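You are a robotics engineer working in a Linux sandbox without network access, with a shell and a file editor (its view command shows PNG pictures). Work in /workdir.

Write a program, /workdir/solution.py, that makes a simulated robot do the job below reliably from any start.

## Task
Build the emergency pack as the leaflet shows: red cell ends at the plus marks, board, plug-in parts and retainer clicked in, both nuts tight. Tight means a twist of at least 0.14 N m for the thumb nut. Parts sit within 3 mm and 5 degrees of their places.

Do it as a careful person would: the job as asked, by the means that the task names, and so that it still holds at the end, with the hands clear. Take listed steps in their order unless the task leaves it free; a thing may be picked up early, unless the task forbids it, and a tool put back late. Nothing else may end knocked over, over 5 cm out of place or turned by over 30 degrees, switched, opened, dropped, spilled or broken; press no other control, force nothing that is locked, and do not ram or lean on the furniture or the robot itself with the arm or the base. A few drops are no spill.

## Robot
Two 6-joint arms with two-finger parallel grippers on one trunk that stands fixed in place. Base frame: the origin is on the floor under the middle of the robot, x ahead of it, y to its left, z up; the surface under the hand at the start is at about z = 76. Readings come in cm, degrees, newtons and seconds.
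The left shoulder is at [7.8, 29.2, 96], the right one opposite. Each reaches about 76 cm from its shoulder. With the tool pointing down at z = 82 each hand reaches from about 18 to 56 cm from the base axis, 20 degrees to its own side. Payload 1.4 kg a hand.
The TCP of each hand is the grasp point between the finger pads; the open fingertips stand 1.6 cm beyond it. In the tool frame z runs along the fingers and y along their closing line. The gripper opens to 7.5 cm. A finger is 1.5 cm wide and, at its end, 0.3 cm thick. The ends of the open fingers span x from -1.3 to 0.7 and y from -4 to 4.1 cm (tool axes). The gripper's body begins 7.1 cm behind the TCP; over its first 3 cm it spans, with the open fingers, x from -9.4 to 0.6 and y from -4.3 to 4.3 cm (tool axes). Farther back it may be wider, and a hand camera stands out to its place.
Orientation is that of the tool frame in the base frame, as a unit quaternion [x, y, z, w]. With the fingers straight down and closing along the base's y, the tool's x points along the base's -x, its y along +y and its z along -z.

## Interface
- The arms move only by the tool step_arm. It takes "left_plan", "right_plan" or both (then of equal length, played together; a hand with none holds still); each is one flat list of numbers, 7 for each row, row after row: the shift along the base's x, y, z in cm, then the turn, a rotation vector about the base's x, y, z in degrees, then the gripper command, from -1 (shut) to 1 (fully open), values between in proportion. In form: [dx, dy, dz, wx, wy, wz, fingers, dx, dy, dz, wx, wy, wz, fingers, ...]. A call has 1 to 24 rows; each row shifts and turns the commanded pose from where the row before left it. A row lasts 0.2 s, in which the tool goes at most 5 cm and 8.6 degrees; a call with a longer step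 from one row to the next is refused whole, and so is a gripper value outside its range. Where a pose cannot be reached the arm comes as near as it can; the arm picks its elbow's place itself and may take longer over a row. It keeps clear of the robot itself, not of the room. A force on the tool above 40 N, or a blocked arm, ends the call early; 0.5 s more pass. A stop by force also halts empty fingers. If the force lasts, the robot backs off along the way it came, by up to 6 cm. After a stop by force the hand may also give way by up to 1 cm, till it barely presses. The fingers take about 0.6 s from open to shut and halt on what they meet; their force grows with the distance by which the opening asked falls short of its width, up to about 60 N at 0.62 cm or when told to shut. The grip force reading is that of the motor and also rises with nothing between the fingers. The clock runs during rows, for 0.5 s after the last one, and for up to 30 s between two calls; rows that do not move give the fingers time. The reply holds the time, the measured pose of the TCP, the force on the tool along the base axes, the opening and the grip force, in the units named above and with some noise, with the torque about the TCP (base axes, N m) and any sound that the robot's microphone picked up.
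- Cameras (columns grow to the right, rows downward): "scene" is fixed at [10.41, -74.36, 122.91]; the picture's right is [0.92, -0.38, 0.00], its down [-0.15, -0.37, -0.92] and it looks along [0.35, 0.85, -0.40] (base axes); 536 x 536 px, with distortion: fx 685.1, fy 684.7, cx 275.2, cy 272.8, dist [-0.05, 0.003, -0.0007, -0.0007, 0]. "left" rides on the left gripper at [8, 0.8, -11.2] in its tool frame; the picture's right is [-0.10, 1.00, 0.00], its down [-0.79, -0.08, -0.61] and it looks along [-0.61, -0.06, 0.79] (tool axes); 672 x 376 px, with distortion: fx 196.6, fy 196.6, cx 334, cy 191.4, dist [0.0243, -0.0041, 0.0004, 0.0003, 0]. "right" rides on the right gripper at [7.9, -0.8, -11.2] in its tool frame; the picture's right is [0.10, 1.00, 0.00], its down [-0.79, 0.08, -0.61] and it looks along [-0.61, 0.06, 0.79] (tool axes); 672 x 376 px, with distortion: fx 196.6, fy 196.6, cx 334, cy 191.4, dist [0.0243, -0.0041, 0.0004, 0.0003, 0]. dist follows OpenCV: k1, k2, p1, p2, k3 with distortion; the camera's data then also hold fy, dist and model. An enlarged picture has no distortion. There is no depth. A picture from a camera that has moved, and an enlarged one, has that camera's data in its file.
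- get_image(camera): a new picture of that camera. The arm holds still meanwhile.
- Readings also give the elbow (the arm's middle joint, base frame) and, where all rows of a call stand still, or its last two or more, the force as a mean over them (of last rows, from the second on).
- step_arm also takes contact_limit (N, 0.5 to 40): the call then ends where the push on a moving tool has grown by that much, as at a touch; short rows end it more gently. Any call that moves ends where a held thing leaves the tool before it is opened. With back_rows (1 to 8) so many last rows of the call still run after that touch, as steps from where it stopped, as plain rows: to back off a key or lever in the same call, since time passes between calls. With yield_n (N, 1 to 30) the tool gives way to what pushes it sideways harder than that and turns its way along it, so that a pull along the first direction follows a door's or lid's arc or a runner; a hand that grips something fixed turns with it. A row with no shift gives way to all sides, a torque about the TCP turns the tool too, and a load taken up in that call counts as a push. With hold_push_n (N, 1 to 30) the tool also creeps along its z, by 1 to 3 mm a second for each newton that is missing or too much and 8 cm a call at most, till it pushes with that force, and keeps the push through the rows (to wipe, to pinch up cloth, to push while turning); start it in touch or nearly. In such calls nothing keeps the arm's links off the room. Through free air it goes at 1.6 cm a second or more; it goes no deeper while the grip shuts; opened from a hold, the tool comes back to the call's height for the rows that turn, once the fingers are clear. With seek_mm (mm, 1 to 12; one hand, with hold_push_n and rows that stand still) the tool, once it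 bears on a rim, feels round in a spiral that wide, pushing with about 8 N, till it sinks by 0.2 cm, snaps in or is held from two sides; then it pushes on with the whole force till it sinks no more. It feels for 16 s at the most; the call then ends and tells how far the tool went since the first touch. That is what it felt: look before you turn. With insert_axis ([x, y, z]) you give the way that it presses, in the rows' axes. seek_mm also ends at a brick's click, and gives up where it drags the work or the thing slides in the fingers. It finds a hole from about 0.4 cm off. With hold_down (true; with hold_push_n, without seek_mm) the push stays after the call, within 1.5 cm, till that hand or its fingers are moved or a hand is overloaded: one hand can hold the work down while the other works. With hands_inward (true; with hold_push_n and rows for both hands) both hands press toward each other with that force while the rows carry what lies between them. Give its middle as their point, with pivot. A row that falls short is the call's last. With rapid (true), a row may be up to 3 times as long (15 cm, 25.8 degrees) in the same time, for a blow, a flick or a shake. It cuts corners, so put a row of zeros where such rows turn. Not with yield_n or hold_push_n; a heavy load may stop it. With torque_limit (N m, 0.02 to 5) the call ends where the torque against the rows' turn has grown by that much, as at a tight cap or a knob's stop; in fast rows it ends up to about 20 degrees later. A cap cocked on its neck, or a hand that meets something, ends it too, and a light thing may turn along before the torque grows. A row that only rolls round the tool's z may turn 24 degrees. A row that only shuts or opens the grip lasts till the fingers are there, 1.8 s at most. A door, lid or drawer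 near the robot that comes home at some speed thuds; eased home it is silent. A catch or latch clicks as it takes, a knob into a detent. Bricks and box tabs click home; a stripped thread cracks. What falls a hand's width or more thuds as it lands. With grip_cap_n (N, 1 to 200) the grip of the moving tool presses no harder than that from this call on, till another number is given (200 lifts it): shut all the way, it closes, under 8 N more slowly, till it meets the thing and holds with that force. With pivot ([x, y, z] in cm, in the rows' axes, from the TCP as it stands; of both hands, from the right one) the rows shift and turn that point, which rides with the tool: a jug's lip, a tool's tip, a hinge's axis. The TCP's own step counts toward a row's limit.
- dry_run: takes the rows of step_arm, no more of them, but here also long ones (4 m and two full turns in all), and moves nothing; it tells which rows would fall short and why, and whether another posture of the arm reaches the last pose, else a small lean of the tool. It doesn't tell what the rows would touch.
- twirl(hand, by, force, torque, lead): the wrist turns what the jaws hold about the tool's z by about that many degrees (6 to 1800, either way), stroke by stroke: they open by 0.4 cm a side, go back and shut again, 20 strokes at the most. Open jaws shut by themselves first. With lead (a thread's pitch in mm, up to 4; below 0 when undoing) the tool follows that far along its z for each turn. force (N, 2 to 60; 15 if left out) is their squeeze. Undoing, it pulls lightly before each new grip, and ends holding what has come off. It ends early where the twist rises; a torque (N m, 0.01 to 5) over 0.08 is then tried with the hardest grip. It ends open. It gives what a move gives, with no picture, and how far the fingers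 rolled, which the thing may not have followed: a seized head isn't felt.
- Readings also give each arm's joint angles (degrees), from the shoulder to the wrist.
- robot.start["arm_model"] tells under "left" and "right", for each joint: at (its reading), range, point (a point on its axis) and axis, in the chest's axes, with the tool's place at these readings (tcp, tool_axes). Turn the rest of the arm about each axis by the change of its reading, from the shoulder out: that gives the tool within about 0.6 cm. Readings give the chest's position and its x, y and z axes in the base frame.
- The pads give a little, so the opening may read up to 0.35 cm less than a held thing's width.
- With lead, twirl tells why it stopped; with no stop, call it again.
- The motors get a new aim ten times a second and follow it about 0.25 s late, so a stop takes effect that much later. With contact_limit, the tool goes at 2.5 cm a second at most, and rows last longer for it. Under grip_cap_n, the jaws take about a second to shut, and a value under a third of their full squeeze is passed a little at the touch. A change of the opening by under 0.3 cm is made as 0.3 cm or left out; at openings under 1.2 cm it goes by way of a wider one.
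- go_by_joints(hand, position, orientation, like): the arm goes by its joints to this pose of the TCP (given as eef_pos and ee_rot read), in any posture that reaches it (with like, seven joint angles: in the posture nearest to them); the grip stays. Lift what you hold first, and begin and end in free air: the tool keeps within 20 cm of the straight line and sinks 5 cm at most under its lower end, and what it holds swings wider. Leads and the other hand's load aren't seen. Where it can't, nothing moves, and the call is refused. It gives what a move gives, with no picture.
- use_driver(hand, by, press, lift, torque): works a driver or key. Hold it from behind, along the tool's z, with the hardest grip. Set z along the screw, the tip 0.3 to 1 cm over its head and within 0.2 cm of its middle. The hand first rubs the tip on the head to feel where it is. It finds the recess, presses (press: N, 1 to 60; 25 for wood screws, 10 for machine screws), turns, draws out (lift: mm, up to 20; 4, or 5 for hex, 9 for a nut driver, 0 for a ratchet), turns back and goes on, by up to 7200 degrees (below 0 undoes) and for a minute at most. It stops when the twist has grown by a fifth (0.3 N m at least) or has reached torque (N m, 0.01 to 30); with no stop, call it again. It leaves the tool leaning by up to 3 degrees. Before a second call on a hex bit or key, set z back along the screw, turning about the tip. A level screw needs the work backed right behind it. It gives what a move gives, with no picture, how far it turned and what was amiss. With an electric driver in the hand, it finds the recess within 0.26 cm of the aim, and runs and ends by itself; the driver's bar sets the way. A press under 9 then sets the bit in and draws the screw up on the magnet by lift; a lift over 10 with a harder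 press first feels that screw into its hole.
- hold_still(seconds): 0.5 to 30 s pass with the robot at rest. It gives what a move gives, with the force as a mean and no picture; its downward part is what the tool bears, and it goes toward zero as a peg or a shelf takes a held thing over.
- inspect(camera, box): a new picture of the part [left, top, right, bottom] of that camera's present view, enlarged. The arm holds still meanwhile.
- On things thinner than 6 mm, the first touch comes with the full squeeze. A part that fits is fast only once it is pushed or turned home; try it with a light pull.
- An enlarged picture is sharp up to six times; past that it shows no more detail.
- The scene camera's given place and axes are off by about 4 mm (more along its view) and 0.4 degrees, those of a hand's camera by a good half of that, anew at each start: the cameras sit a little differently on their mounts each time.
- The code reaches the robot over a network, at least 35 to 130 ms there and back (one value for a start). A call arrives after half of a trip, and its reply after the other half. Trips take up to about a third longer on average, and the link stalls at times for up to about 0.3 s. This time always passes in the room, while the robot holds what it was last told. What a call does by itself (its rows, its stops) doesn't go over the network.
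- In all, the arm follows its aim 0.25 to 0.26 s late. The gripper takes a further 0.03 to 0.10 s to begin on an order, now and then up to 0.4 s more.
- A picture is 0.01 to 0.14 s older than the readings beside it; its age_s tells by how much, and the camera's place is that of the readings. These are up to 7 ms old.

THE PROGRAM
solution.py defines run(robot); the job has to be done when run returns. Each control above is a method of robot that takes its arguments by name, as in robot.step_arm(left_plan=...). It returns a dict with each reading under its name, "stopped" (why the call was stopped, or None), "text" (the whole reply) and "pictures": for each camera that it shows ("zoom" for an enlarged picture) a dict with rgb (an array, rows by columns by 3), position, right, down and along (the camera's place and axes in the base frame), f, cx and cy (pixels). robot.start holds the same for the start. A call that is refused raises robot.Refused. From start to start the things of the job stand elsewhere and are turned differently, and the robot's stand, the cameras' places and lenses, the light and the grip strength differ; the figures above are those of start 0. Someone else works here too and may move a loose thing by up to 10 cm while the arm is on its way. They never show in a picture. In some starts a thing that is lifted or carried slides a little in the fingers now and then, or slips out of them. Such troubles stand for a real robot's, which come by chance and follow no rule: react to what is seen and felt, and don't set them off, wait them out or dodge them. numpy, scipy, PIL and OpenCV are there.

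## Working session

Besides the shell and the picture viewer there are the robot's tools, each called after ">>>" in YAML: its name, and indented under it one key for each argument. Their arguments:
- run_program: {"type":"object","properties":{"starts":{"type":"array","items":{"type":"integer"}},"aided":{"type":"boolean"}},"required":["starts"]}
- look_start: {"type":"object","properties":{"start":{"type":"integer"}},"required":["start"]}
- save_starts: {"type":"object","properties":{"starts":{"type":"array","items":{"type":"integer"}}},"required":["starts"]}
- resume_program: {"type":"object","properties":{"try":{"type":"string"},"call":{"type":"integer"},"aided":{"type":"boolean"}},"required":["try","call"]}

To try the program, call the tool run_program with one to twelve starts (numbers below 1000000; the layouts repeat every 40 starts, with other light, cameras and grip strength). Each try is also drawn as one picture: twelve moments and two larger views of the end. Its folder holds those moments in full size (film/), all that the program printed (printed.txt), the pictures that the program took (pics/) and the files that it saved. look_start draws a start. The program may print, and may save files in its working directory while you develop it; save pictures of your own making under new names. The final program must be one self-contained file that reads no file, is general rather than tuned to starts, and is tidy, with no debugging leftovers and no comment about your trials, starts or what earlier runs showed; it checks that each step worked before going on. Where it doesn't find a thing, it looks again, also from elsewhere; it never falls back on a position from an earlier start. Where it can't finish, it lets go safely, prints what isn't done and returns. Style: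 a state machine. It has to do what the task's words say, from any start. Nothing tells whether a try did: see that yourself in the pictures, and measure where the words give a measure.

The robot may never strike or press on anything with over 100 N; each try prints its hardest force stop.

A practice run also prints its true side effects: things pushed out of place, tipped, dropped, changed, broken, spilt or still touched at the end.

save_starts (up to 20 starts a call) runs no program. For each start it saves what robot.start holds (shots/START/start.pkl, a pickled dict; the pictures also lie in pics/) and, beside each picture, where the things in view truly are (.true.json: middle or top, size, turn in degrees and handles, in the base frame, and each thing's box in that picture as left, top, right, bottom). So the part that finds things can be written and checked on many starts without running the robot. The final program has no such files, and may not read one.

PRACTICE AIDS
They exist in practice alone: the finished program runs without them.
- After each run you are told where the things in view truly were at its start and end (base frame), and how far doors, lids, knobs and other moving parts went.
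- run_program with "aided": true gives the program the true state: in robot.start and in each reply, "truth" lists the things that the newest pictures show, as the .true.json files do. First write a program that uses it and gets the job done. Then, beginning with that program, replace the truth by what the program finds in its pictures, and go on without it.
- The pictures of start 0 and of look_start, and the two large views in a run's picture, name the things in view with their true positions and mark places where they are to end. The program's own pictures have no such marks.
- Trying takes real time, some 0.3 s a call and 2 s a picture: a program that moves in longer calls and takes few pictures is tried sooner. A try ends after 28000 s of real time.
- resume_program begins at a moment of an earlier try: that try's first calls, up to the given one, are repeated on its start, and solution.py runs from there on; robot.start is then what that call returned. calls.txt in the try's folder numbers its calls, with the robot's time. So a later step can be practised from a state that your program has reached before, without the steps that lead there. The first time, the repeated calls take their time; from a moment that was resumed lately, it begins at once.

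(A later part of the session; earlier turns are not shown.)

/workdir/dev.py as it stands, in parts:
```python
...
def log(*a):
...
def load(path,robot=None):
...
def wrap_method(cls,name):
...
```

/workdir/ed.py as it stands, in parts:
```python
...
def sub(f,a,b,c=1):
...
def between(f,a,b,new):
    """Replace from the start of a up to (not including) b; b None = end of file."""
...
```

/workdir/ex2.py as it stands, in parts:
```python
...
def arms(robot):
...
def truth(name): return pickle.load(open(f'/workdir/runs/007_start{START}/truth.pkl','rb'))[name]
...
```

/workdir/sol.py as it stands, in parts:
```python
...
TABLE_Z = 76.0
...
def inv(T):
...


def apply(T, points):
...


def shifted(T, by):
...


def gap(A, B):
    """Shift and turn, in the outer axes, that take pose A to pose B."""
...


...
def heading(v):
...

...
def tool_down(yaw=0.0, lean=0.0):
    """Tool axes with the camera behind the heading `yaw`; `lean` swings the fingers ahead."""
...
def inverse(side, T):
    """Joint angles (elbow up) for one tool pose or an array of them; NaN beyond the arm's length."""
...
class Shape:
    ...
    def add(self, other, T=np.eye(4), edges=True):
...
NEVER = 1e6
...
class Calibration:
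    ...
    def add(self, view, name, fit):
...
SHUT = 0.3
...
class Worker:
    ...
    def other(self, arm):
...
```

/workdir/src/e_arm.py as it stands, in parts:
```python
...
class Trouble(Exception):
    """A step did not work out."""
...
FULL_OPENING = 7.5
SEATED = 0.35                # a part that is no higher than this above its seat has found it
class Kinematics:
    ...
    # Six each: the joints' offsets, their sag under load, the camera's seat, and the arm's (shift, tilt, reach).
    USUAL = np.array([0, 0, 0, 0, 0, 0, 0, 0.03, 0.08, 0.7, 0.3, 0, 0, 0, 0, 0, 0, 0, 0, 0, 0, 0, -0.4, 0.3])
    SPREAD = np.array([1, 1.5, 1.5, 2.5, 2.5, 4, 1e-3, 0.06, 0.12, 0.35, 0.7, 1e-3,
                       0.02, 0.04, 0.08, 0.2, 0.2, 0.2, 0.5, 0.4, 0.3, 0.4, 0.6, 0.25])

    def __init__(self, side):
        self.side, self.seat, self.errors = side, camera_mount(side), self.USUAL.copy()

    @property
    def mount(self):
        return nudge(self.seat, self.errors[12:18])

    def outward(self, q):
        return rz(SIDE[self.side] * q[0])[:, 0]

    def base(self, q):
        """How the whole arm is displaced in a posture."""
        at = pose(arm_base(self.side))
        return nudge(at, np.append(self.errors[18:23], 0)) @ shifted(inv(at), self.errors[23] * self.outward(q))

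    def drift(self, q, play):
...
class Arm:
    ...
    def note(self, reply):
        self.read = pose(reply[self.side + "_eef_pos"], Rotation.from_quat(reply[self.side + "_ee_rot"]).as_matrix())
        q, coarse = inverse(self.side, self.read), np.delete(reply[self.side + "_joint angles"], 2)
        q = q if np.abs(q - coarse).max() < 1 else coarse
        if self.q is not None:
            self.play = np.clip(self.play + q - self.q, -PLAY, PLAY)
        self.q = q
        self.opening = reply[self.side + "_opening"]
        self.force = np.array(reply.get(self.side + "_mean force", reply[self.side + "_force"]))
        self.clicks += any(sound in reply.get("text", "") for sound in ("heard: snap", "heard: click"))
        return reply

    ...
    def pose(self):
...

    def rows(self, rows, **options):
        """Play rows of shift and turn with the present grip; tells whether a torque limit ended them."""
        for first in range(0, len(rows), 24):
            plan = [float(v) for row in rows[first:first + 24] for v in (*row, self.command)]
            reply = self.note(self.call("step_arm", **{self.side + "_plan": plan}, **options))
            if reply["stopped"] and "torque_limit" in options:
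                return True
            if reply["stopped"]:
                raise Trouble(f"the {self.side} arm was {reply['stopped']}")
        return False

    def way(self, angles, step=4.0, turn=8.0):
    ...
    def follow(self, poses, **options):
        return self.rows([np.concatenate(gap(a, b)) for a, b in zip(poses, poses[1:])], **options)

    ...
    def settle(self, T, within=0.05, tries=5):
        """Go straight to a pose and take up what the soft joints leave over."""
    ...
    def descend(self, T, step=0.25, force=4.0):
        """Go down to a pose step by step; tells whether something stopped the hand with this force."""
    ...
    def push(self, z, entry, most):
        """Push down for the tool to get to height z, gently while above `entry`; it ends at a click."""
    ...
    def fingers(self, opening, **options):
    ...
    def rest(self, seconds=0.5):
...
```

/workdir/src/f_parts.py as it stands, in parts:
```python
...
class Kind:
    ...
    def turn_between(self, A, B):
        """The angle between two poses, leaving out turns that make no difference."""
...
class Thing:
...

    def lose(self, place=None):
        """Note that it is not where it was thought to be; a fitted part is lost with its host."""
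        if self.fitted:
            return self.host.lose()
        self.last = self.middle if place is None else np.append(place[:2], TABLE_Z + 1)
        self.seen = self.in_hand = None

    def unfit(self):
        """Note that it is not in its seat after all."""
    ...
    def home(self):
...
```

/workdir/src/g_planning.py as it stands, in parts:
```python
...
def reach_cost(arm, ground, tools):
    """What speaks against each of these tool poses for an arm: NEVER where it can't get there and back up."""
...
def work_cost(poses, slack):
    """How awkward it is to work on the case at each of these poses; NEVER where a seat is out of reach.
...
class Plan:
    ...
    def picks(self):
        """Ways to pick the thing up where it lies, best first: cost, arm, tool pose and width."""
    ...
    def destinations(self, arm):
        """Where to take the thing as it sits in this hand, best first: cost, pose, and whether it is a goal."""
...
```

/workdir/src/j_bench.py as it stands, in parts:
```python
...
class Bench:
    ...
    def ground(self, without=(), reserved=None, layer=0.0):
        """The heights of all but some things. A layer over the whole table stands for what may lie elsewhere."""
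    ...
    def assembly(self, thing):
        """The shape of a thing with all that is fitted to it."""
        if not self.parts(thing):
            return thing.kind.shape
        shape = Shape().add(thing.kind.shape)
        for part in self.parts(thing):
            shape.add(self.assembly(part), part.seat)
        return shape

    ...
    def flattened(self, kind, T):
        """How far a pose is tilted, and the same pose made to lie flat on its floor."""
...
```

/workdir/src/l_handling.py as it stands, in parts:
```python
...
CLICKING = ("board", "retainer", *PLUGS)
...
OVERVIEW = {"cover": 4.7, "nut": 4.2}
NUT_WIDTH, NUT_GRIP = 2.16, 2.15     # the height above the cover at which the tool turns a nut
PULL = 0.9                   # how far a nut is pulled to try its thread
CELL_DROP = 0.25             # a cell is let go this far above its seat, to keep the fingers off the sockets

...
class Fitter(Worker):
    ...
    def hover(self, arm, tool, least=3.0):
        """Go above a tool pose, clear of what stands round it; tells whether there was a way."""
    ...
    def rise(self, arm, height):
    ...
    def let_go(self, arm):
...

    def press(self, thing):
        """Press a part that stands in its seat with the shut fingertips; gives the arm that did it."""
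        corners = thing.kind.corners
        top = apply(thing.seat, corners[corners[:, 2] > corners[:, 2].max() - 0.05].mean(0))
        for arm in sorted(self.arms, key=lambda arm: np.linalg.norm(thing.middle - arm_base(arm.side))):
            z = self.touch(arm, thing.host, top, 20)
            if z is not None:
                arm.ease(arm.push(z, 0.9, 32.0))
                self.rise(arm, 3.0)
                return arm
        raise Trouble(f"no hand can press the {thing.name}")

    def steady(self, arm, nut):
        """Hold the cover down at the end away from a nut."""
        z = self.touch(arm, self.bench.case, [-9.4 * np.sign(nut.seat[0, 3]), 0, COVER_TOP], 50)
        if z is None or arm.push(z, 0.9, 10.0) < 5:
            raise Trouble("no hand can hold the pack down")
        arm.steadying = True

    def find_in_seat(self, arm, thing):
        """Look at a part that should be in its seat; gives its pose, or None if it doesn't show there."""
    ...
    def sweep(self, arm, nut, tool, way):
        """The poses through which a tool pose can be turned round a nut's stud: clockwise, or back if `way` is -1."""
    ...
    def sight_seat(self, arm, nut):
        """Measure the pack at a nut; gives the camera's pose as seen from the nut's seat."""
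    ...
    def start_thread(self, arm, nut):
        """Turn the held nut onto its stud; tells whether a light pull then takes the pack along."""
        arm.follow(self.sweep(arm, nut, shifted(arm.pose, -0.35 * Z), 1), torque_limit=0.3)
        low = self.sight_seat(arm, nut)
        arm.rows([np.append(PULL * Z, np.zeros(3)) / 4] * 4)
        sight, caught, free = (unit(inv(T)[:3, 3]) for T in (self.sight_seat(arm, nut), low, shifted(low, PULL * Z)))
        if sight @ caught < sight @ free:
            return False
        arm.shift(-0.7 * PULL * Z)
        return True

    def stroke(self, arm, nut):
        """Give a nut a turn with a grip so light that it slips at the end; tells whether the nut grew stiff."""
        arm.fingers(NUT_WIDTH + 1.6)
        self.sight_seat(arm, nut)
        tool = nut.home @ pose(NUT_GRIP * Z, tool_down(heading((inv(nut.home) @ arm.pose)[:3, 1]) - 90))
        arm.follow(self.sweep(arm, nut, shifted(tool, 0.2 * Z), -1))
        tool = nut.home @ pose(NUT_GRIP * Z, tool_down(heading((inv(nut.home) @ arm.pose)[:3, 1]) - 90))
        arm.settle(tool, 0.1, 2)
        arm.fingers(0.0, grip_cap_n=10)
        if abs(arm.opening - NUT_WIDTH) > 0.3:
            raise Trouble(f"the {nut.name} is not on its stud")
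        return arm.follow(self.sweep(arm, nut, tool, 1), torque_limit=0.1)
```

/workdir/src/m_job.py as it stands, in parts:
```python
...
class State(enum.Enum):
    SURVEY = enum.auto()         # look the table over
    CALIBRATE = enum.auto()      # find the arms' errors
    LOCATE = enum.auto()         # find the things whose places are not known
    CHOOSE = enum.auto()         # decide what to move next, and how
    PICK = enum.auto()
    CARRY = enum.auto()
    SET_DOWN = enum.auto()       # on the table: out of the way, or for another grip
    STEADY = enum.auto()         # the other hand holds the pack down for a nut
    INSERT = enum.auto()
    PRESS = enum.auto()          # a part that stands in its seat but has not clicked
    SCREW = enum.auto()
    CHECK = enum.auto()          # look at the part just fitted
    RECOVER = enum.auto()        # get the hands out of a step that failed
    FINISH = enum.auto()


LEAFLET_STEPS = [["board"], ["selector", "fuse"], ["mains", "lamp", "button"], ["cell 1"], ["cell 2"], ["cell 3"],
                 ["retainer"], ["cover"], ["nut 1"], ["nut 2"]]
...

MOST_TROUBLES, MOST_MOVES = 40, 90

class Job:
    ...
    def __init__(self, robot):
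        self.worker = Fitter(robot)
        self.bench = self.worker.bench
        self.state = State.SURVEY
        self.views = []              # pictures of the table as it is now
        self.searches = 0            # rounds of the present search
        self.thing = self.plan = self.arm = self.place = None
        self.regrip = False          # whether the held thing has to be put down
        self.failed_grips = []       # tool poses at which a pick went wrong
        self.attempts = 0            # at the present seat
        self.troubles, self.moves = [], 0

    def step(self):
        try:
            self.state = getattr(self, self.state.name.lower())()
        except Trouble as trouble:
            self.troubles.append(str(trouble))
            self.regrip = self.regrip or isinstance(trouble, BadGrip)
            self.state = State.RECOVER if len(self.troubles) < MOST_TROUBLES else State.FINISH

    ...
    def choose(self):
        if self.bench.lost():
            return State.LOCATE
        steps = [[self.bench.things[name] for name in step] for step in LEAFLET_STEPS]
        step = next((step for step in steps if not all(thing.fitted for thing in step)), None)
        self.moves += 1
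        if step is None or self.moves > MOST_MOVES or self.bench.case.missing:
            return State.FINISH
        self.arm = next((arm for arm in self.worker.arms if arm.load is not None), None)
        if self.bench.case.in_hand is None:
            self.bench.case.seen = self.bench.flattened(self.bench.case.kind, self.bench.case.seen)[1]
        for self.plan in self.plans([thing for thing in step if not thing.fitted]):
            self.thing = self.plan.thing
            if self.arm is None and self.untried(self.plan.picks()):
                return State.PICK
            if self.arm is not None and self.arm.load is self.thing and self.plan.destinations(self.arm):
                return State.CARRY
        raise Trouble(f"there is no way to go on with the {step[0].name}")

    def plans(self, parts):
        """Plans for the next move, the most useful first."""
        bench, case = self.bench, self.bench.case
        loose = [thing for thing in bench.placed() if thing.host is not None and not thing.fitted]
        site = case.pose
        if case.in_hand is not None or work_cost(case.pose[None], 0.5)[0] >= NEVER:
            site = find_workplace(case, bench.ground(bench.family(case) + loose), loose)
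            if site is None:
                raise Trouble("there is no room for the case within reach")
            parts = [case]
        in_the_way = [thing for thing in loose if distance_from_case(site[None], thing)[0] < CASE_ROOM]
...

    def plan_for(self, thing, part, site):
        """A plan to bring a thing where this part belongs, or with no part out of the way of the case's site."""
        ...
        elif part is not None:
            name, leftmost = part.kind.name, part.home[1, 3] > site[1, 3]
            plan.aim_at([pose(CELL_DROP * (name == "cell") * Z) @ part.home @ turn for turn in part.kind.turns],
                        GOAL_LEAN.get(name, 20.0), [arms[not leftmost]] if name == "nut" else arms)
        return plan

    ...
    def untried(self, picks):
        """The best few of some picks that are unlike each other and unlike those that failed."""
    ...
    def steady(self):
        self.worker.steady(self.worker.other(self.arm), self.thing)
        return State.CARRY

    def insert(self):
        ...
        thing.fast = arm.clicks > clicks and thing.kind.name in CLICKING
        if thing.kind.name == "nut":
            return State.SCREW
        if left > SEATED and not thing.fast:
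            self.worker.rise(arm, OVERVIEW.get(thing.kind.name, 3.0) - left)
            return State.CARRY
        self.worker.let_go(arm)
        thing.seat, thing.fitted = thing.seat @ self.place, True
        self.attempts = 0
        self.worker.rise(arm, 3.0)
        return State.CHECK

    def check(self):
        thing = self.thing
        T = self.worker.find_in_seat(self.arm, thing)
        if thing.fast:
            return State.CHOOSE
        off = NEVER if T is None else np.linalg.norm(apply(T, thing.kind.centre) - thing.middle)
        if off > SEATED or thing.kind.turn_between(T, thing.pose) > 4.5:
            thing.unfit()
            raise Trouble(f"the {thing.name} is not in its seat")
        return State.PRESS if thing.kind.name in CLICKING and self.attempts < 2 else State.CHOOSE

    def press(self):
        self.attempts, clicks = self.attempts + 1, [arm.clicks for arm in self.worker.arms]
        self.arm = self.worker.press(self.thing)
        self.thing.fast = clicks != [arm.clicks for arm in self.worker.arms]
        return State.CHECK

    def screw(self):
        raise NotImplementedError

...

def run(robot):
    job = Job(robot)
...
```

```bash
cd /workdir && cat > tmp/e.py <<'EOF'
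from ed import *
sub('e_arm.py','''        """Play rows of shift and turn with the present grip; tells whether a torque limit ended them."""
''','''        """Play rows of shift and turn with the present grip."""
''')
sub('e_arm.py','''            if reply["stopped"] and "torque_limit" in options:
                return True
''','')
sub('e_arm.py','''{reply['stopped']}")
        return False
''','''{reply['stopped']}")
''')
sub('e_arm.py','''        return self.rows([np.concatenate(gap(a, b))''','''        self.rows([np.concatenate(gap(a, b))''')
s=open('/workdir/src/e_arm.py').read()
s=s.replace(', **options)',')').replace('def rows(self, rows)','def rows(self, rows)')
open('/workdir/src/e_arm.py','w').write(s)
sub('e_arm.py','''        self.clicks += any(''','''        self.twist = reply[self.side + "_ft_torque"][2]
        self.clicks += any(''')
sub('f_parts.py','''    def lose(self, place=None):''','''    @property
    def done(self):
        return self.fitted and (self.fast or self.kind.name != "nut")

    def lose(self, place=None):''')
sub('j_bench.py','''shape.add(self.assembly(part), part.seat)''','''shape.add(self.assembly(part), part.seat, part.done)''')
sub('l_handling.py','''NUT_WIDTH, NUT_GRIP = 2.16, 2.15     # the height above the cover at which the tool turns a nut
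PULL = 0.9                   # how far a nut is pulled to try its thread
''','''NUT_WIDTH = 2.16
NUT_GRIP = 2.2               # how high above the cover the tool is while it turns a nut
PULL = 0.9                   # how far a nut is pulled to try its thread
TIGHT = 0.2                  # the twist (N m) to which a nut is tightened, well above the 0.14 that it needs
''')
sub('l_handling.py','''        if z is None or arm.push(z, 0.9, 10.0) < 5:
            raise Trouble("no hand can hold the pack down")
        arm.steadying = True
''','''        if z is None or arm.push(z, 0.9, 12.0) < 5:
            raise Trouble("no hand can hold the pack down")
        arm.steadying = True

    def draw_back(self, arm):
        """Lift a hand off the work."""
        arm.steadying = False
        if arm.pose[2, 3] < TABLE_Z + 10:
            self.rise(arm, 4.0)
''')
sub('l_handling.py','''arm.follow(self.sweep(arm, nut, shifted(arm.pose, -0.35 * Z), 1), torque_limit=0.3)''','''arm.follow(self.sweep(arm, nut, shifted(arm.pose, -0.35 * Z), 1))''')
between('l_handling.py','''    def stroke(self, arm, nut):''',None,'''    def at_nut(self, arm, nut):
        """The upright tool pose, turned like the hand, that grips a nut on its stud."""
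        return nut.home @ pose(NUT_GRIP * Z, tool_down(heading((inv(nut.home) @ arm.pose)[:3, 1]) - 90))

    def straddle(self, arm, nut):
        """Bring the open fingers on both sides of a nut on its stud."""
        tools = nut.home @ np.array([pose(NUT_GRIP * Z, tool_down(yaw)) for yaw in range(0, 360, 30)])
        costs = reach_cost(arm, self.bench.ground(), tools) + np.nan_to_num(np.abs(inverse(arm.side, tools)[:, 5])) / 50
        arm.grip = NUT_WIDTH + 1.6
        if not any(self.hover(arm, tools[k]) for k in np.argsort(costs)[:4] if costs[k] < NEVER):
            raise Trouble(f"no arm gets to the {nut.name}")
        self.sight_seat(arm, nut)
        arm.settle(shifted(self.at_nut(arm, nut), 1.6 * Z), 0.1)
        arm.descend(self.at_nut(arm, nut), 0.5)

    def stroke(self, arm, nut, twists):
        """Turn a nut as far as the wrist goes and note the twists felt; tells whether it is tight."""
        if np.linalg.norm(gap(arm.pose, self.at_nut(arm, nut))[0]) > 1.2:
            self.straddle(arm, nut)
        arm.fingers(NUT_WIDTH + 1.6)
        arm.follow(self.sweep(arm, nut, shifted(self.at_nut(arm, nut), 0.2 * Z), -1))
        self.sight_seat(arm, nut)
        tool = self.at_nut(arm, nut)
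        arm.settle(tool, 0.1, 2)
        arm.fingers(0.0)
        if abs(arm.opening - NUT_WIDTH) > 0.3:
            arm.fingers(NUT_WIDTH + 1.6)
            nut.unfit()
            raise Trouble(f"the {nut.name} is not on its stud")
        poses, felt = self.sweep(arm, nut, tool, 1), 0.0
        while len(poses) > 1 and felt < TIGHT:
            count = 3 if twists and twists[-1] - np.median(twists) > 0.4 * TIGHT else 8
            arm.follow(poses[:count + 1])
            poses = poses[count:]
            twists.append(arm.twist)
            felt = np.mean(twists[-4:]) - np.median(twists)
        arm.fingers(NUT_WIDTH + 1.6)
        return felt >= TIGHT
''')
sub('m_job.py','''    SCREW = enum.auto()
''','''    THREAD = enum.auto()         # start a nut on its stud
    SCREW = enum.auto()          # one stroke of the wrist
''')
sub('m_job.py','''    FINISH = enum.auto()
''','''    GIVE_UP = enum.auto()        # put down what is held
    FINISH = enum.auto()
''')
sub('m_job.py','''MOST_TROUBLES, MOST_MOVES = 40, 90''','''MOST_TROUBLES, MOST_MOVES, MOST_DEAD_ENDS, MOST_STROKES = 40, 90, 4, 45''')
sub('m_job.py','''        self.troubles, self.moves = [], 0
''','''        self.twists, self.strokes = [], 0        # at the present nut
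        self.troubles, self.moves, self.dead_ends = [], 0, 0
''')
sub('m_job.py','''State.RECOVER if len(self.troubles) < MOST_TROUBLES else State.FINISH''','''State.RECOVER if len(self.troubles) < MOST_TROUBLES else State.GIVE_UP''')
between('m_job.py','''        step = next((step for step''','''    def plans(''','''        step = next((step for step in steps if not all(thing.done for thing in step)), None)
        if step is None:
            return State.FINISH
        self.moves += 1
        if self.moves > MOST_MOVES or self.dead_ends > MOST_DEAD_ENDS:
            return State.GIVE_UP
        case, pending = self.bench.case, [thing for thing in step if not thing.done]
        self.arm = next((arm for arm in self.worker.arms if arm.load is not None), None)
        if case.missing:
            return self.dead_end([case])
        if case.in_hand is None:
            case.seen = self.bench.flattened(case.kind, case.seen)[1]
        if pending[0].fitted and work_cost(case.pose[None], 0.5)[0] < NEVER and self.arm is None:
            self.thing, self.arm = pending[0], self.nut_arm(pending[0], case.pose)
            return State.STEADY
        for self.plan in self.plans(pending):
            self.thing = self.plan.thing
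            if self.arm is None and self.untried(self.plan.picks()):
                return State.PICK
            if self.arm is not None and self.arm.load is self.thing and self.plan.destinations(self.arm):
                return State.CARRY
        return self.dead_end(pending)

    def dead_end(self, things):
        """Forget what is known of some things with which there is no way on, and look for them anew."""
        self.troubles.append(f"there is no way to go on with the {things[0].name}")
        self.dead_ends, self.failed_grips = self.dead_ends + 1, []
        for thing in things:
            if thing.pose is not None and not thing.held:
                thing.lose()
        for thing in self.bench.things.values():
            thing.missing = False
        return State.CHOOSE

    def nut_arm(self, nut, site):
        return self.worker.arms[int(nut.home[1, 3] < site[1, 3])]

''')
sub('m_job.py','''            if site is None:
                raise Trouble("there is no room for the case within reach")
''','''            if site is None:
                return
''')
sub('m_job.py','''            name, leftmost = part.kind.name, part.home[1, 3] > site[1, 3]
''','''            name = part.kind.name
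''')
sub('m_job.py','''[arms[not leftmost]] if name''','''[self.nut_arm(part, site)] if name''')
sub('m_job.py','''        self.worker.steady(self.worker.other(self.arm), self.thing)
        return State.CARRY
''','''        self.worker.steady(self.worker.other(self.arm), self.thing)
        return State.SCREW if self.thing.fitted else State.CARRY
''')
between('m_job.py','''        if thing.kind.name == "nut":
            return State.SCREW''','''    def press(''','''        if thing.kind.name == "nut":
            return State.THREAD
        if left > SEATED and not thing.fast:
            self.worker.rise(arm, OVERVIEW.get(thing.kind.name, 3.0) - left)
            return State.CARRY
        self.leave_in_seat()
        self.worker.rise(arm, 3.0)
        return State.CHECK

    def leave_in_seat(self):
        self.worker.let_go(self.arm)
        self.thing.seat, self.thing.fitted = self.thing.seat @ self.place, True
        self.attempts = self.dead_ends = 0

    def check(self):
        thing = self.thing
        T = self.worker.find_in_seat(self.arm, thing)
        off = NEVER if T is None else np.linalg.norm(apply(T, thing.kind.centre) - thing.middle)
        if thing.kind.name == "nut":
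            thing.fast = T is None or off < SEATED
        elif not thing.fast and (off > SEATED or thing.kind.turn_between(T, thing.pose) > 4.5):
            thing.unfit()
            raise Trouble(f"the {thing.name} is not in its seat")
        return State.PRESS if thing.kind.name in CLICKING and not thing.fast and self.attempts < 2 else State.CHOOSE

''')
between('m_job.py','''    def screw(self):''','''def run(robot)''','''    def thread(self):
        if not self.worker.start_thread(self.arm, self.thing):
            self.worker.rise(self.arm, 2.0)
            return State.CARRY
        self.leave_in_seat()
        self.twists, self.strokes = [], 0
        return State.SCREW

    def screw(self):
        self.strokes += 1
        if self.strokes > MOST_STROKES:
            self.troubles.append(f"the {self.thing.name} does not get tight")
            return State.GIVE_UP
        self.thing.fast = self.worker.stroke(self.arm, self.thing, self.twists)
        if not self.thing.fast:
            return State.SCREW
        for arm in (self.arm, self.worker.other(self.arm)):
            self.worker.draw_back(arm)
        return State.CHECK

    def recover(self):
        for arm in self.worker.arms:
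            arm.rest()
            if arm.load is not None and arm.opening < arm.load_width - 0.4:
                arm.load.lose(arm.pose[:3, 3])
                arm.load, self.regrip = None, False
            if arm.load is None and arm.grip < SHUT < arm.opening:
                arm.fingers(min(arm.opening + 0.7, FULL_OPENING))
            self.worker.draw_back(arm)
        return State.CHOOSE if self.worker.calibrated else State.SURVEY

    def give_up(self):
        for arm in self.worker.arms:
            if arm.load is not None:
                with contextlib.suppress(Trouble):
                    places = self.plan_for(arm.load, None, np.eye(4)).destinations(arm)[:12]
                    any(self.worker.hover(arm, place @ inv(arm.load.in_hand), 2.0) for _, place, _ in places)
                with contextlib.suppress(Trouble):
                    arm.descend(shifted(arm.pose, (TABLE_Z - arm.pose[2, 3]) * Z))
                with contextlib.suppress(Trouble):
                    self.worker.let_go(arm)
        return State.FINISH

    def finish(self):
        for move in (self.worker.draw_back, self.worker.park):
            for arm in self.worker.arms:
                with contextlib.suppress(Trouble):
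                    move(arm)
        parts = [self.bench.things[name] for step in LEAFLET_STEPS for name in step]
        undone = [part.name for part in parts if not part.done]
        unheard = [part.name for part in parts if part.done and part.kind.name in CLICKING and not part.fast]
        if undone:
            print(f"Not done: {', '.join(undone)}. The last trouble: {(self.troubles or ['too many moves'])[-1]}.")
        if unheard:
            print(f"Pressed into the seat, but not heard to click: {', '.join(unheard)}.")
        if not undone and not unheard:
            print("The pack is built.")


''')
EOF
PYTHONPATH=. python3 tmp/e.py; python3 build.py; grep -n 'options' src/e_arm.py
cat >> hooks.py <<'EOF'
@wrap_method(Fitter,'stroke')
def _(f,self,arm,nut,twists):
    n=len(twists); out=f(self,arm,nut,twists); r=ROBOT[0]; s=''
    if r.truth: t=min(r.truth['nut'][-2:],key=lambda t:np.linalg.norm(t['centre']-nut.home[:3,3])); s=f"true z {t['centre'][2]} yaw {t['yaw']}"
    log('  stroke',np.array(twists[n:]),'base',np.median(twists).round(2),out,s); return out
@wrap_method(Fitter,'start_thread')
def _(f,self,arm,nut):
    out=f(self,arm,nut); log('  caught',out); return out
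EOF
echo "{'limit':9000}" > cfg.txt; sed -n 1,40p layouts.py | cut -c1-200; nproc; free -g
```

```text
2797 lines
"""Benches made from the truth of the saved starts, for offline planning tests."""
from dev import *
import json
def truth_of(s):
    th={}
    for f in glob.glob(f'/workdir/shots/{s}/pics/*.true.json'):
        for t in json.load(open(f))['things']: th[t['name'],tuple(t['centre'])]=t
    return list(th.values())
def truth_pose(t):
    n=NAME[t['name']]; k=KINDS[n]; yaw,tilt=t['yaw'],t['tilt']
    if n in PLUGS and tilt>45: R=rz(yaw)@ry(-90)
    elif n=='retainer' and tilt>135: R=rz(yaw)@rx(180)
    elif n=='retainer' and tilt>45: R=rz(yaw)@rx(90)
    elif n=='nut' and 45<tilt<135: R=rz(yaw)@ry(90)
    else: R=rz(yaw)
    return pose(np.array(t['centre'])-R@k.centre,R)
class FakeRobot:
    Refused=KeyError
    def __init__(s,n): s.start=pickle.load(open(f'/workdir/shots/{n}/start.pkl','rb'))
def world(s):
    w=Fitter(FakeRobot(s)); b=w.bench; cnt={}
    for t in truth_of(s):
        n=NAME[t['name']]
        if n=='leaflet': continue
        if n in('cell','nut'): cnt[n]=cnt.get(n,0)+1; n=f'{n} {cnt[n]}'
        th=b.things[n]; T=truth_pose(t); low=apply(T,th.kind.corners)[:,2].min(); th.seen=shifted(T,max(76-low,0)*Z)
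    for th in b.things.values(): th.missing=th.pose is None
    c=b.case.middle; b.leaflet=pose([c[0]+14,c[1],76]); b.leaflet_doubt=0.7
    pts=np.vstack([apply(t.pose,t.kind.hull) for t in b.placed()]); ch=np.zeros(CHART_CELLS,np.uint8); paint(ch,pts,1); b.table=ch>0
    return w
def chart(b,extra=(),label=''):
    g=b.ground(); im=np.clip((g.heights-76)*50+60*(g.heights>76),0,255).astype(np.uint8); im=np.dstack([im,im,np.maximum(im,40*b.table.astype(np.uint8))]).copy()
    for T,k in extra:
        p=((apply(T,k.hull)[:,1::-1]-CHART_LOW[::-1])/CHART_STEP).astype(np.int32); cv2.polylines(im,[cv2.convexHull(p)],True,(0,255,0),4)
    for sd in SIDE: cv2.circle(im,(int((arm_base(sd)[1]+75)*10),60),475,(255,128,0),2)
    im=cv2.resize(im[120:820,200:1300][::-1,::-1],None,fx=0.3,fy=0.3,interpolation=cv2.INTER_AREA); cv2.putText(im,label,(3,15),0,0.5,(0,255,255),1); return im
2
               total        used        free      shared  buff/cache   available
Mem:               3           0           3           0           0           3
Swap:              0           0           0
```

```bash
cd /workdir && echo "{'limit':5000}" > cfg.txt; df -h . | tail -1; du -sh runs
```

```text
/dev/vda        252G  5.6G   76G   7% /
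4.1G	runs
```

>>> run_program:
  starts: [1,2,3,4,5,7,9,16]
  aided: true

```text
start 1: the program ran to its end; ended at 1066 s after 967 calls; force stops 0; side effects: em set on the floor; picture: runs/030_start1/film.png
truly, at the start (base frame, cm): pack case middle [38.1, 7.0, 78.5], turned -85.0 degrees; battery cell middle [46.9, -18.6, 76.7], turned 162.0 degrees; battery cell middle [30.9, -27.7, 76.7], turned 68.0 degrees; battery cell middle [46.9, -25.2, 76.7], turned 140.0 degrees; pack cover middle [22.1, 3.0, 77.3], turned -90.0 degrees; control board middle [57.5, -28.0, 77.0], turned -119.0 degrees; fuse carrier middle [50.6, 48.1, 76.5], turned 139.0 degrees; current selector middle [58.0, 37.9, 76.6], turned -169.0 degrees; test button middle [27.6, 12.9, 76.5], turned -91.0 degrees; lamp terminal middle [26.1, 32.5, 76.5], turned -116.0 degrees; mains terminal middle [52.9, 39.5, 76.5], turned -80.0 degrees; cell retainer middle [34.2, 38.9, 77.5], turned -141.0 degrees; thumb nut middle [28.3, -10.0, 76.6], turned -151.0 degrees; thumb nut middle [29.3, -16.0, 76.6], turned 97.0 degrees; kitting block middle [40.0, 36.0, 76.6], turned -90.0 degrees; cell rest middle [36.0, -20.0, 76.8], turned -90.0 degrees
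truly, at the end (base frame, cm): pack case middle [38.1, 7.0, 78.5], turned -85.0 degrees; battery cell middle [46.9, -18.6, 76.7], turned 162.0 degrees; battery cell middle [30.9, -27.7, 76.7], turned 68.0 degrees; battery cell middle [46.9, -25.2, 76.7], turned 140.0 degrees; pack cover middle [22.1, 3.0, 77.3], turned -90.0 degrees; control board middle [38.5, 2.6, 77.7], turned -85.0 degrees; fuse carrier middle [38.0, 8.4, 77.9], turned 95.0 degrees; current selector middle [-16.3, 103.0, 0.6], turned 89.0 degrees; test button middle [27.6, 12.9, 76.5], turned -91.0 degrees; lamp terminal middle [26.1, 32.5, 76.5], turned -116.0 degrees; mains terminal middle [52.9, 39.5, 76.5], turned -80.0 degrees; cell retainer middle [34.2, 38.9, 77.5], turned -141.0 degrees; thumb nut middle [28.3, -10.0, 76.6], turned -151.0 degrees; thumb nut middle [29.3, -16.0, 76.6], turned 97.0 degrees; kitting block middle [40.0, 36.0, 76.6], turned -90.0 degrees; cell rest middle [36.0, -20.0, 76.8], turned -90.0 degrees
Not done: selector, mains, lamp, button, cell 1, cell 2, cell 3, retainer, cover, nut 1, nut 2. The last trouble: there is no way to go on with the selector.

start 2: the program ran to its end; ended at 946 s after 884 calls; force stops 0; side effects: none; picture: runs/030_start2/film.png
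truly, at the start (base frame, cm): pack case middle [60.5, -6.8, 78.5], turned 65.0 degrees; battery cell middle [58.6, -27.6, 76.7], turned -166.0 degrees; battery cell middle [51.0, -35.0, 77.5], turned -90.0 degrees; battery cell middle [51.0, -39.0, 77.5], turned -90.0 degrees; pack cover middle [45.4, -9.7, 77.3], turned -98.0 degrees; control board middle [68.3, -38.3, 77.0], turned 117.0 degrees; fuse carrier middle [39.6, 11.1, 76.5], turned -18.0 degrees; current selector middle [68.5, 10.9, 76.6], turned -132.0 degrees; test button middle [72.9, 28.0, 76.5], turned -86.0 degrees; lamp terminal middle [41.2, 26.2, 76.5], turned 123.0 degrees; mains terminal middle [42.6, 15.7, 76.5], turned -7.0 degrees; cell retainer middle [48.1, 27.1, 77.5], turned -169.0 degrees; thumb nut middle [36.8, -8.0, 76.6], turned 147.0 degrees; thumb nut middle [37.2, -25.6, 76.6], turned -74.0 degrees; cell rest middle [51.0, -35.0, 76.8], turned -90.0 degrees; kitting block middle [53.9, 21.7, 76.6], turned -93.0 degrees
truly, at the end (base frame, cm): pack case middle [44.0, -10.3, 78.5], turned 99.0 degrees; battery cell middle [58.6, -27.6, 76.7], turned -166.0 degrees; battery cell middle [51.0, -35.0, 77.5], turned -90.0 degrees; battery cell middle [51.0, -39.0, 77.5], turned -90.0 degrees; pack cover middle [48.9, 38.1, 77.3], turned 0.0 degrees; control board middle [43.3, -6.0, 77.7], turned 99.0 degrees; fuse carrier middle [39.6, 11.1, 76.5], turned -18.0 degrees; current selector middle [43.8, -9.6, 77.9], turned 99.0 degrees; test button middle [72.9, 28.0, 76.5], turned -86.0 degrees; lamp terminal middle [41.2, 26.2, 76.5], turned 123.0 degrees; mains terminal middle [42.6, 15.7, 76.5], turned -7.0 degrees; cell retainer middle [48.1, 27.1, 77.5], turned -169.0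 degrees; thumb nut middle [36.8, -8.0, 76.6], turned 147.0 degrees; thumb nut middle [37.2, -25.6, 76.6], turned -74.0 degrees; kitting block middle [53.9, 21.7, 76.6], turned -93.0 degrees; old control box middle [39.7, 17.3, 34.3], turned 90.0 degrees
File "/workdir/sol.py", line 851, in rows
    reply = self.note(self.call("step_arm", **{self.side + "_plan": plan}))
                      ~~~~~~~~~^^^^^^^^^^^^^^^^^^^^^^^^^^^^^^^^^^^^^^^^^^^
  File "/workdir/sol.py", line 824, in call
    return getattr(self.robot, control)(**arguments)
           ~~~~~~~~~~~~~~~~~~~~~~~~~~~~^^^^^^^^^^^^^
  File "/workdir/dev.py", line 24, in call
    n=NAME[t['name']]; L=self.truth.setdefault(n,[]); L[:]=[u for u in L if n in('cell','nut') and np.linalg.norm(np.subtract(u['centre'],t['centre']))>1][-4:]+[t]
      ~~~~^^^^^^^^^^^
KeyError: 'old control box'

start 3: the program ran to its end; ended at 1917 s after 1668 calls; force stops 0; side effects: none; picture: runs/030_start3/film.png
truly, at the start (base frame, cm): pack case middle [37.7, 6.0, 78.5], turned -85.0 degrees; battery cell middle [37.3, -12.7, 76.7], turned -128.0 degrees; battery cell middle [44.8, -25.3, 76.7], turned -46.0 degrees; battery cell middle [21.9, -30.6, 76.7], turned 97.0 degrees; pack cover middle [23.7, 0.6, 77.3], turned 101.0 degrees; control board middle [50.0, -9.7, 77.0], turned -120.0 degrees; fuse carrier middle [27.0, 27.2, 76.5], turned 157.0 degrees; current selector middle [40.6, 41.8, 77.2], turned 76.0 degrees; test button middle [54.5, 23.2, 76.5], turned -94.0 degrees; lamp terminal middle [44.9, 7.8, 76.5], turned -157.0 degrees; mains terminal middle [50.3, 8.9, 76.5], turned 10.0 degrees; cell retainer middle [39.5, 27.6, 77.5], turned -116.0 degrees; thumb nut middle [21.7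, -21.3, 76.6], turned -28.0 degrees; thumb nut middle [28.5, -30.4, 76.6], turned -113.0 degrees; cell rest middle [36.0, -25.0, 76.8], turned -90.0 degrees; kitting block middle [43.7, 33.8, 76.6], turned -90.0 degrees
truly, at the end (base frame, cm): pack case middle [37.3, 6.0, 78.5], turned -86.0 degrees; battery cell middle [36.5, 16.3, 77.2], turned -86.0 degrees; battery cell middle [36.7, 13.5, 77.2], turned -86.0 degrees; battery cell middle [36.9, 10.6, 77.2], turned -86.0 degrees; pack cover middle [37.2, 6.0, 78.7], turned -86.0 degrees; control board middle [37.6, 1.6, 77.7], turned -85.0 degrees; fuse carrier middle [37.2, 7.4, 77.9], turned 95.0 degrees; current selector middle [37.3, 5.2, 77.9], turned -85.0 degrees; test button middle [37.8, -0.4, 78.6], turned 94.0 degrees; lamp terminal middle [38.0, -2.4, 77.9], turned 95.0 degrees; mains terminal middle [38.1, -4.4, 77.9], turned 94.0 degrees; cell retainer middle [36.7, 13.4, 77.8], turned 95.0 degrees; thumb nut middle [36.3, 18.6, 80.6], turned -82.0 degrees; thumb nut middle [38.3, -6.7, 80.6], turned 33.0 degrees; kitting block middle [43.7, 33.8, 76.6], turned -90.0 degrees; cell rest middle [36.0, -25.0, 76.8], turned -90.0 degrees
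The pack is built.

start 4: the program ran to its end; ended at 1989 s after 1719 calls; force stops 0; side effects: none; picture: runs/030_start4/film.png
truly, at the start (base frame, cm): pack case middle [42.5, -9.4, 78.5], turned -90.0 degrees; battery cell middle [57.2, -18.3, 76.7], turned 94.0 degrees; battery cell middle [42.0, -48.7, 76.7], turned -40.0 degrees; battery cell middle [39.3, -36.4, 77.5], turned -88.0 degrees; pack cover middle [30.2, -1.2, 77.3], turned -96.0 degrees; control board middle [56.9, -43.2, 77.0], turned -147.0 degrees; fuse carrier middle [45.0, 28.0, 77.1], turned 5.0 degrees; current selector middle [61.7, 12.6, 76.6], turned -49.0 degrees; test button middle [61.3, -5.9, 76.5], turned -179.0 degrees; lamp terminal middle [33.5, 21.1, 76.5], turned 142.0 degrees; mains terminal middle [51.7, -6.8, 76.5], turned -150.0 degrees; cell retainer middle [41.1, 12.3, 77.5], turned 104.0 degrees; thumb nut middle [31.8, -27.4, 76.6], turned -166.0 degrees; thumb nut middle [27.8, -34.9, 76.6], turned -82.0 degrees; kitting block middle [46.0, 19.5, 76.6], turned -103.0 degrees; cell rest middle [39.1, -32.5, 76.8], turned -88.0 degrees
truly, at the end (base frame, cm): pack case middle [42.8, -9.7, 78.5], turned -91.0 degrees; battery cell middle [42.8, -4.9, 77.2], turned -91.0 degrees; battery cell middle [42.9, 0.6, 77.2], turned -91.0 degrees; battery cell middle [42.9, -2.1, 77.2], turned -91.0 degrees; pack cover middle [42.7, -9.8, 78.7], turned -91.0 degrees; control board middle [42.7, -14.1, 77.7], turned -91.0 degrees; fuse carrier middle [42.8, -8.3, 77.9], turned 89.0 degrees; current selector middle [42.8, -10.5, 77.9], turned 89.0 degrees; test button middle [42.7, -16.1, 78.6], turned -90.0 degrees; lamp terminal middle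 [42.7, -18.1, 77.9], turned 90.0 degrees; cell retainer middle [43.0, -2.2, 77.8], turned 89.0 degrees; thumb nut middle [42.6, -22.4, 80.6], turned 130.0 degrees; thumb nut middle [43.0, 3.0, 80.6], turned 164.0 degrees; cell rest middle [39.1, -32.5, 76.8], turned -88.0 degrees; kitting block middle [45.8, 19.6, 76.6], turned -103.0 degrees
The pack is built.

start 5: the program ran to its end; ended at 3141 s after 3060 calls; force stops 0; side effects: none; picture: runs/030_start5/film.png
truly, at the start (base frame, cm): pack case middle [48.5, 2.2, 78.5], turned -86.0 degrees; battery cell middle [47.7, -17.9, 77.5], turned -92.0 degrees; battery cell middle [47.5, -22.0, 77.5], turned -92.0 degrees; battery cell middle [37.7, -33.7, 76.7], turned 81.0 degrees; pack cover middle [34.9, 7.6, 77.3], turned -109.0 degrees; control board middle [69.3, -15.4, 77.0], turned -142.0 degrees; fuse carrier middle [57.6, 24.2, 76.5], turned 89.0 degrees; current selector middle [50.2, 20.6, 76.6], turned -123.0 degrees; test button middle [45.5, 41.6, 77.1], turned 141.0 degrees; lamp terminal middle [32.5, 37.1, 76.5], turned 158.0 degrees; mains terminal middle [63.0, -1.4, 76.5], turned -152.0 degrees; cell retainer middle [45.5, 29.0, 77.4], turned -33.0 degrees; thumb nut middle [34.8, -13.9, 76.6], turned -166.0 degrees; thumb nut middle [35.6, -27.6, 76.6], turned 109.0 degrees; cell rest middle [47.5, -22.0, 76.8], turned -92.0 degrees
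truly, at the end (base frame, cm): pack case middle [42.7, 4.5, 78.5], turned -111.0 degrees; battery cell middle [45.2, 11.6, 77.2], turned -111.0 degrees; battery cell middle [47.5, -21.8, 77.5], turned -92.0 degrees; battery cell middle [46.3, 14.1, 77.2], turned 69.0 degrees; pack cover middle [34.9, 7.6, 77.3], turned -109.0 degrees; control board middle [41.1, 0.4, 77.7], turned -111.0 degrees; fuse carrier middle [43.2, 5.8, 77.9], turned 70.0 degrees; current selector middle [42.4, 3.7, 77.9], turned 70.0 degrees; test button middle [40.4, -1.5, 78.6], turned 68.0 degrees; lamp terminal middle [39.7, -3.4, 77.9], turned 69.0 degrees; mains terminal middle [39.0, -5.2, 77.9], turned -111.0 degrees; cell retainer middle [45.5, 29.0, 77.4], turned -33.0 degrees; thumb nut middle [34.8, -13.9, 76.6], turned -166.0 degrees; thumb nut middle [35.6, -27.6, 76.6], turned 109.0 degrees; kitting block middle [51.6, 40.6, 76.6], turned -92.0 degrees; cell rest middle [47.5, -21.9, 76.8], turned -92.0 degrees
Not done: cell 3, retainer, cover, nut 1, nut 2. The last trouble: there is no way to go on with the cell 3.

start 7: the program ran to its end; ended at 2084 s after 1666 calls; force stops 0; side effects: none; picture: runs/030_start7/film.png
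truly, at the start (base frame, cm): pack case middle [59.3, 1.4, 78.5], turned 106.0 degrees; battery cell middle [53.7, -17.3, 77.1], turned 176.0 degrees; battery cell middle [56.3, -27.1, 77.0], turned -114.0 degrees; battery cell middle [65.6, -37.8, 76.7], turned 86.0 degrees; pack cover middle [41.9, -0.6, 77.3], turned -92.0 degrees; control board middle [65.0, -19.3, 77.0], turned -14.0 degrees; fuse carrier middle [48.7, 14.8, 76.5], turned -67.0 degrees; current selector middle [40.5, 19.7, 76.6], turned -71.0 degrees; test button middle [65.4, 40.2, 76.7], turned -11.0 degrees; lamp terminal middle [52.2, 41.8, 77.1], turned 3.0 degrees; mains terminal middle [55.4, 32.2, 77.1], turned 10.0 degrees; cell retainer middle [50.7, 37.0, 77.5], turned -150.0 degrees; thumb nut middle [36.8, -19.9, 76.6], turned -163.0 degrees; thumb nut middle [46.4, -35.7, 76.6], turned -33.0 degrees; kitting block middle [55.6, 33.4, 76.6], turned -101.0 degrees; cell rest middle [51.0, -25.0, 76.8], turned -90.0 degrees
truly, at the end (base frame, cm): pack case middle [38.6, 0.0, 78.5], turned 91.0 degrees; battery cell middle [38.9, -10.3, 77.2], turned 91.0 degrees; battery cell middle [38.9, -7.5, 77.2], turned 92.0 degrees; battery cell middle [38.8, -4.6, 77.2], turned 92.0 degrees; pack cover middle [38.6, 0.0, 78.7], turned 92.0 degrees; control board middle [38.5, 4.4, 77.7], turned 91.0 degrees; fuse carrier middle [38.6, -1.4, 77.9], turned 91.0 degrees; current selector middle [38.6, 0.8, 77.9], turned 91.0 degrees; test button middle [38.4, 6.4, 78.6], turned 91.0 degrees; lamp terminal middle [38.4, 8.4, 77.9], turned 91.0 degrees; cell retainer middle [38.8, -7.5, 77.8], turned 91.0 degrees; thumb nut middle [38.3, 12.7, 80.6], turned -31.0 degrees; thumb nut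 middle [38.9, -12.7, 80.6], turned -61.0 degrees; cell rest middle [51.0, -25.0, 76.8], turned -90.0 degrees; kitting block middle [55.6, 33.4, 76.6], turned -101.0 degrees
The pack is built.

start 9: the program ran to its end; ended at 607 s after 447 calls; force stops 0; side effects: em case is still touched; picture: runs/030_start9/film.png
truly, at the start (base frame, cm): pack case middle [52.5, 4.6, 78.5], turned -97.0 degrees; battery cell middle [53.2, -20.1, 77.5], turned -87.0 degrees; battery cell middle [39.7, -33.9, 76.7], turned -169.0 degrees; battery cell middle [46.6, -13.5, 76.7], turned -86.0 degrees; pack cover middle [39.6, 5.5, 77.3], turned -85.0 degrees; control board middle [66.0, -12.9, 77.0], turned -96.0 degrees; fuse carrier middle [59.1, 50.8, 76.5], turned -27.0 degrees; current selector middle [61.7, 17.7, 76.6], turned -78.0 degrees; test button middle [68.7, 0.1, 76.5], turned 73.0 degrees; lamp terminal middle [43.8, 23.7, 76.5], turned 34.0 degrees; mains terminal middle [59.4, 21.7, 76.5], turned 8.0 degrees; cell retainer middle [44.2, 30.3, 76.9], turned -139.0 degrees; thumb nut middle [38.6, -13.8, 76.6], turned 102.0 degrees; thumb nut middle [36.1, -19.4, 76.6], turned 6.0 degrees; kitting block middle [55.0, 36.0, 76.6], turned -90.0 degrees; cell rest middle [53.5, -24.2, 76.8], turned -87.0 degrees
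truly, at the end (base frame, cm): pack case middle [28.8, 44.7, 83.3], turned -1.0 degrees; battery cell middle [53.2, -20.1, 77.5], turned -87.0 degrees; battery cell middle [39.7, -33.9, 76.7], turned -169.0 degrees; battery cell middle [46.6, -13.5, 76.7], turned -86.0 degrees; pack cover middle [47.7, -42.2, 77.3], turned 180.0 degrees; control board middle [66.0, -12.9, 77.0], turned -96.0 degrees; fuse carrier middle [59.1, 50.8, 76.5], turned -27.0 degrees; current selector middle [61.7, 17.7, 76.6], turned -78.0 degrees; test button middle [68.7, 0.1, 76.5], turned 73.0 degrees; lamp terminal middle [43.8, 23.7, 76.5], turned 34.0 degrees; mains terminal middle [59.4, 21.7, 76.5], turned 8.0 degrees; cell retainer middle [44.2, 30.3, 76.9], turned -139.0 degrees; thumb nut middle [38.6, -13.8, 76.6], turned 102.0 degrees; thumb nut middle [36.1, -19.4, 76.6], turned 6.0 degrees; kitting block middle [55.0, 36.0, 76.6], turned -90.0 degrees; cell rest middle [53.5, -24.2, 76.8], turned -87.0 degrees
Not done: board, selector, fuse, mains, lamp, button, cell 1, cell 2, cell 3, retainer, cover, nut 1, nut 2. The last trouble: there is no way to go on with the board.

start 16: the program ran to its end; ended at 533 s after 439 calls; force stops 0; side effects: none; picture: runs/030_start16/film.png
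truly, at the start (base frame, cm): pack case middle [35.0, -3.0, 78.5], turned -90.0 degrees; battery cell middle [29.0, -22.5, 76.7], turned 169.0 degrees; battery cell middle [30.4, -34.5, 77.5], turned -101.0 degrees; battery cell middle [26.5, -42.0, 77.1], turned 152.0 degrees; pack cover middle [22.7, -2.1, 77.3], turned -90.0 degrees; control board middle [43.0, -30.8, 77.0], turned -68.0 degrees; fuse carrier middle [19.4, 22.4, 76.5], turned 157.0 degrees; current selector middle [42.9, 4.2, 76.6], turned -47.0 degrees; test button middle [40.7, 9.8, 76.5], turned -124.0 degrees; lamp terminal middle [40.4, 31.6, 77.1], turned -8.0 degrees; mains terminal middle [28.7, -4.9, 76.5], turned -43.0 degrees; cell retainer middle [34.9, 17.6, 77.5], turned -120.0 degrees; thumb nut middle [34.3, -23.2, 76.6], turned 98.0 degrees; cell rest middle [30.4, -34.5, 76.8], turned -101.0 degrees; kitting block middle [34.8, 26.7, 76.6], turned -74.0 degrees; leaflet middle [63.0, -4.0, 89.3], turned -100.0 degrees
truly, at the end (base frame, cm): pack case middle [35.1, -3.0, 78.5], turned -90.0 degrees; battery cell middle [29.0, -22.5, 76.7], turned 169.0 degrees; battery cell middle [30.4, -34.5, 77.5], turned -101.0 degrees; battery cell middle [26.5, -42.0, 77.1], turned 152.0 degrees; pack cover middle [22.7, -2.1, 77.3], turned -90.0 degrees; control board middle [35.1, -7.4, 77.7], turned -90.0 degrees; fuse carrier middle [19.4, 22.4, 76.5], turned 157.0 degrees; current selector middle [35.1, -3.8, 77.9], turned 90.0 degrees; test button middle [40.7, 9.8, 76.5], turned -124.0 degrees; lamp terminal middle [40.4, 31.6, 77.1], turned -8.0 degrees; mains terminal middle [28.7, -4.9, 76.5], turned -43.0 degrees; cell retainer middle [34.9, 17.6, 77.5], turned -120.0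 degrees; thumb nut middle [34.3, -23.2, 76.6], turned 98.0 degrees; thumb nut middle [17.8, -44.6, 76.6], turned 12.0 degrees; kitting block middle [34.8, 26.7, 76.6], turned -74.0 degrees; cell rest middle [30.4, -34.5, 76.8], turned -101.0 degrees
File "/workdir/sol.py", line 851, in rows
    reply = self.note(self.call("step_arm", **{self.side + "_plan": plan}))
                      ~~~~~~~~~^^^^^^^^^^^^^^^^^^^^^^^^^^^^^^^^^^^^^^^^^^^
  File "/workdir/sol.py", line 824, in call
    return getattr(self.robot, control)(**arguments)
           ~~~~~~~~~~~~~~~~~~~~~~~~~~~~^^^^^^^^^^^^^
  File "/workdir/dev.py", line 24, in call
    n=NAME[t['name']]; L=self.truth.setdefault(n,[]); L[:]=[u for u in L if n in('cell','nut') and np.linalg.norm(np.subtract(u['centre'],t['centre']))>1][-4:]+[t]
      ~~~~^^^^^^^^^^^
KeyError: 'old control box'
```

```bash
cd /workdir; sed -i "s/n=NAME\[t\['name'\]\]; L=self.truth/n=NAME.get(t['name'],'other'); L=self.truth/" dev.py; cat > tr.sh <<'EOF'
#!/bin/bash
# compact story of runs: tr.sh 030
for d in runs/$1_start${2:-*}; do echo "== $d $(tail -1 $d/log.txt)"; awk '/^\[/{s=$1" "$4" "$5" "$6} /TROUBLE/{sub(/  TROUBLE/,""); print "  " s ":" $0}' $d/log.txt | cut -c1-150 | uniq -f1 | head -${3:-14}; done
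EOF
chmod +x tr.sh; ./tr.sh 030; grep -c 'INSERT' runs/030_*/log.txt | tr '\n' ' '; grep -c ' PICK' runs/030_*/log.txt | tr '\n' ' '
```

```text
== runs/030_start1 END calls 967 t=1066 cpu=195 real=1159
  [385] CARRY selector : the left arm was stopped in row 17 (left hand): the held thing left the tool; the commanded pose is now the measured one
  [592] CARRY fuse : the left arm was stopped in row 7 (left hand): the held thing left the tool; the commanded pose is now the measured one
  [909] CHOOSE fuse : there is no way to go on with the selector
  [917] CHOOSE selector : there is no way to go on with the selector
== runs/030_start16 END calls 439 t=533 cpu=91 real=617
== runs/030_start2 END calls 884 t=946 cpu=166 real=1088
  [789] CARRY selector : the left arm was stopped in row 22 (left hand): the held thing left the tool; the commanded pose is now the measured one
== runs/030_start3 END calls 1668 t=1917 cpu=231 real=2392
  [337] PICK selector : the fingers meet something beside the selector
  [568] PICK mains : the mains does not show in the hand
  [1159] CARRY nut 1: the right arm was stopped in row 3 (right hand): the held thing left the tool; the commanded pose is now the measured one
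== runs/030_start4 END calls 1719 t=1989 cpu=233 real=2502
  [335] CARRY selector : the left arm was stopped in row 13 (left hand): the held thing left the tool; the commanded pose is now the measured one
  [995] CARRY cell 3: the right arm was stopped in row 1 (right hand): the held thing left the tool; the commanded pose is now the measured one
  [1047] PICK retainer : the retainer is not where it was
  [1479] SET_DOWN nut 2: the right arm was stopped in row 1 (right hand): the held thing left the tool; the commanded pose is now the measured one
== runs/030_start5 END calls 3060 t=3141 cpu=398 real=3258
  [1278] CARRY cell 1: the left arm was stopped in row 4 (left hand): the held thing left the tool; the commanded pose is now the measured one
  [1435] CHOOSE cell 2: there is no way to go on with the cell 3
== runs/030_start7 END calls 1666 t=2084 cpu=237 real=2580
  [735] PICK button : the button is not where it was
== runs/030_start9 END calls 447 t=607 cpu=130 real=721
  [338] CARRY case : there is no way to take the case on
  [341] CHOOSE case : there is no way to go on with the board
runs/030_start1/log.txt:2 runs/030_start16/log.txt:2 runs/030_start2/log.txt:2 runs/030_start3/log.txt:13 runs/030_start4/log.txt:13 runs/030_start5/log.txt:8 runs/030_start7/log.txt:13 runs/030_start9/log.txt:0 runs/030_start1/log.txt:6 runs/030_start16/log.txt:5 runs/030_start2/log.txt:8 runs/030_start3/log.txt:28 runs/030_start4/log.txt:29 runs/030_start5/log.txt:22 runs/030_start7/log.txt:27 runs/030_start9/log.txt:2 
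```

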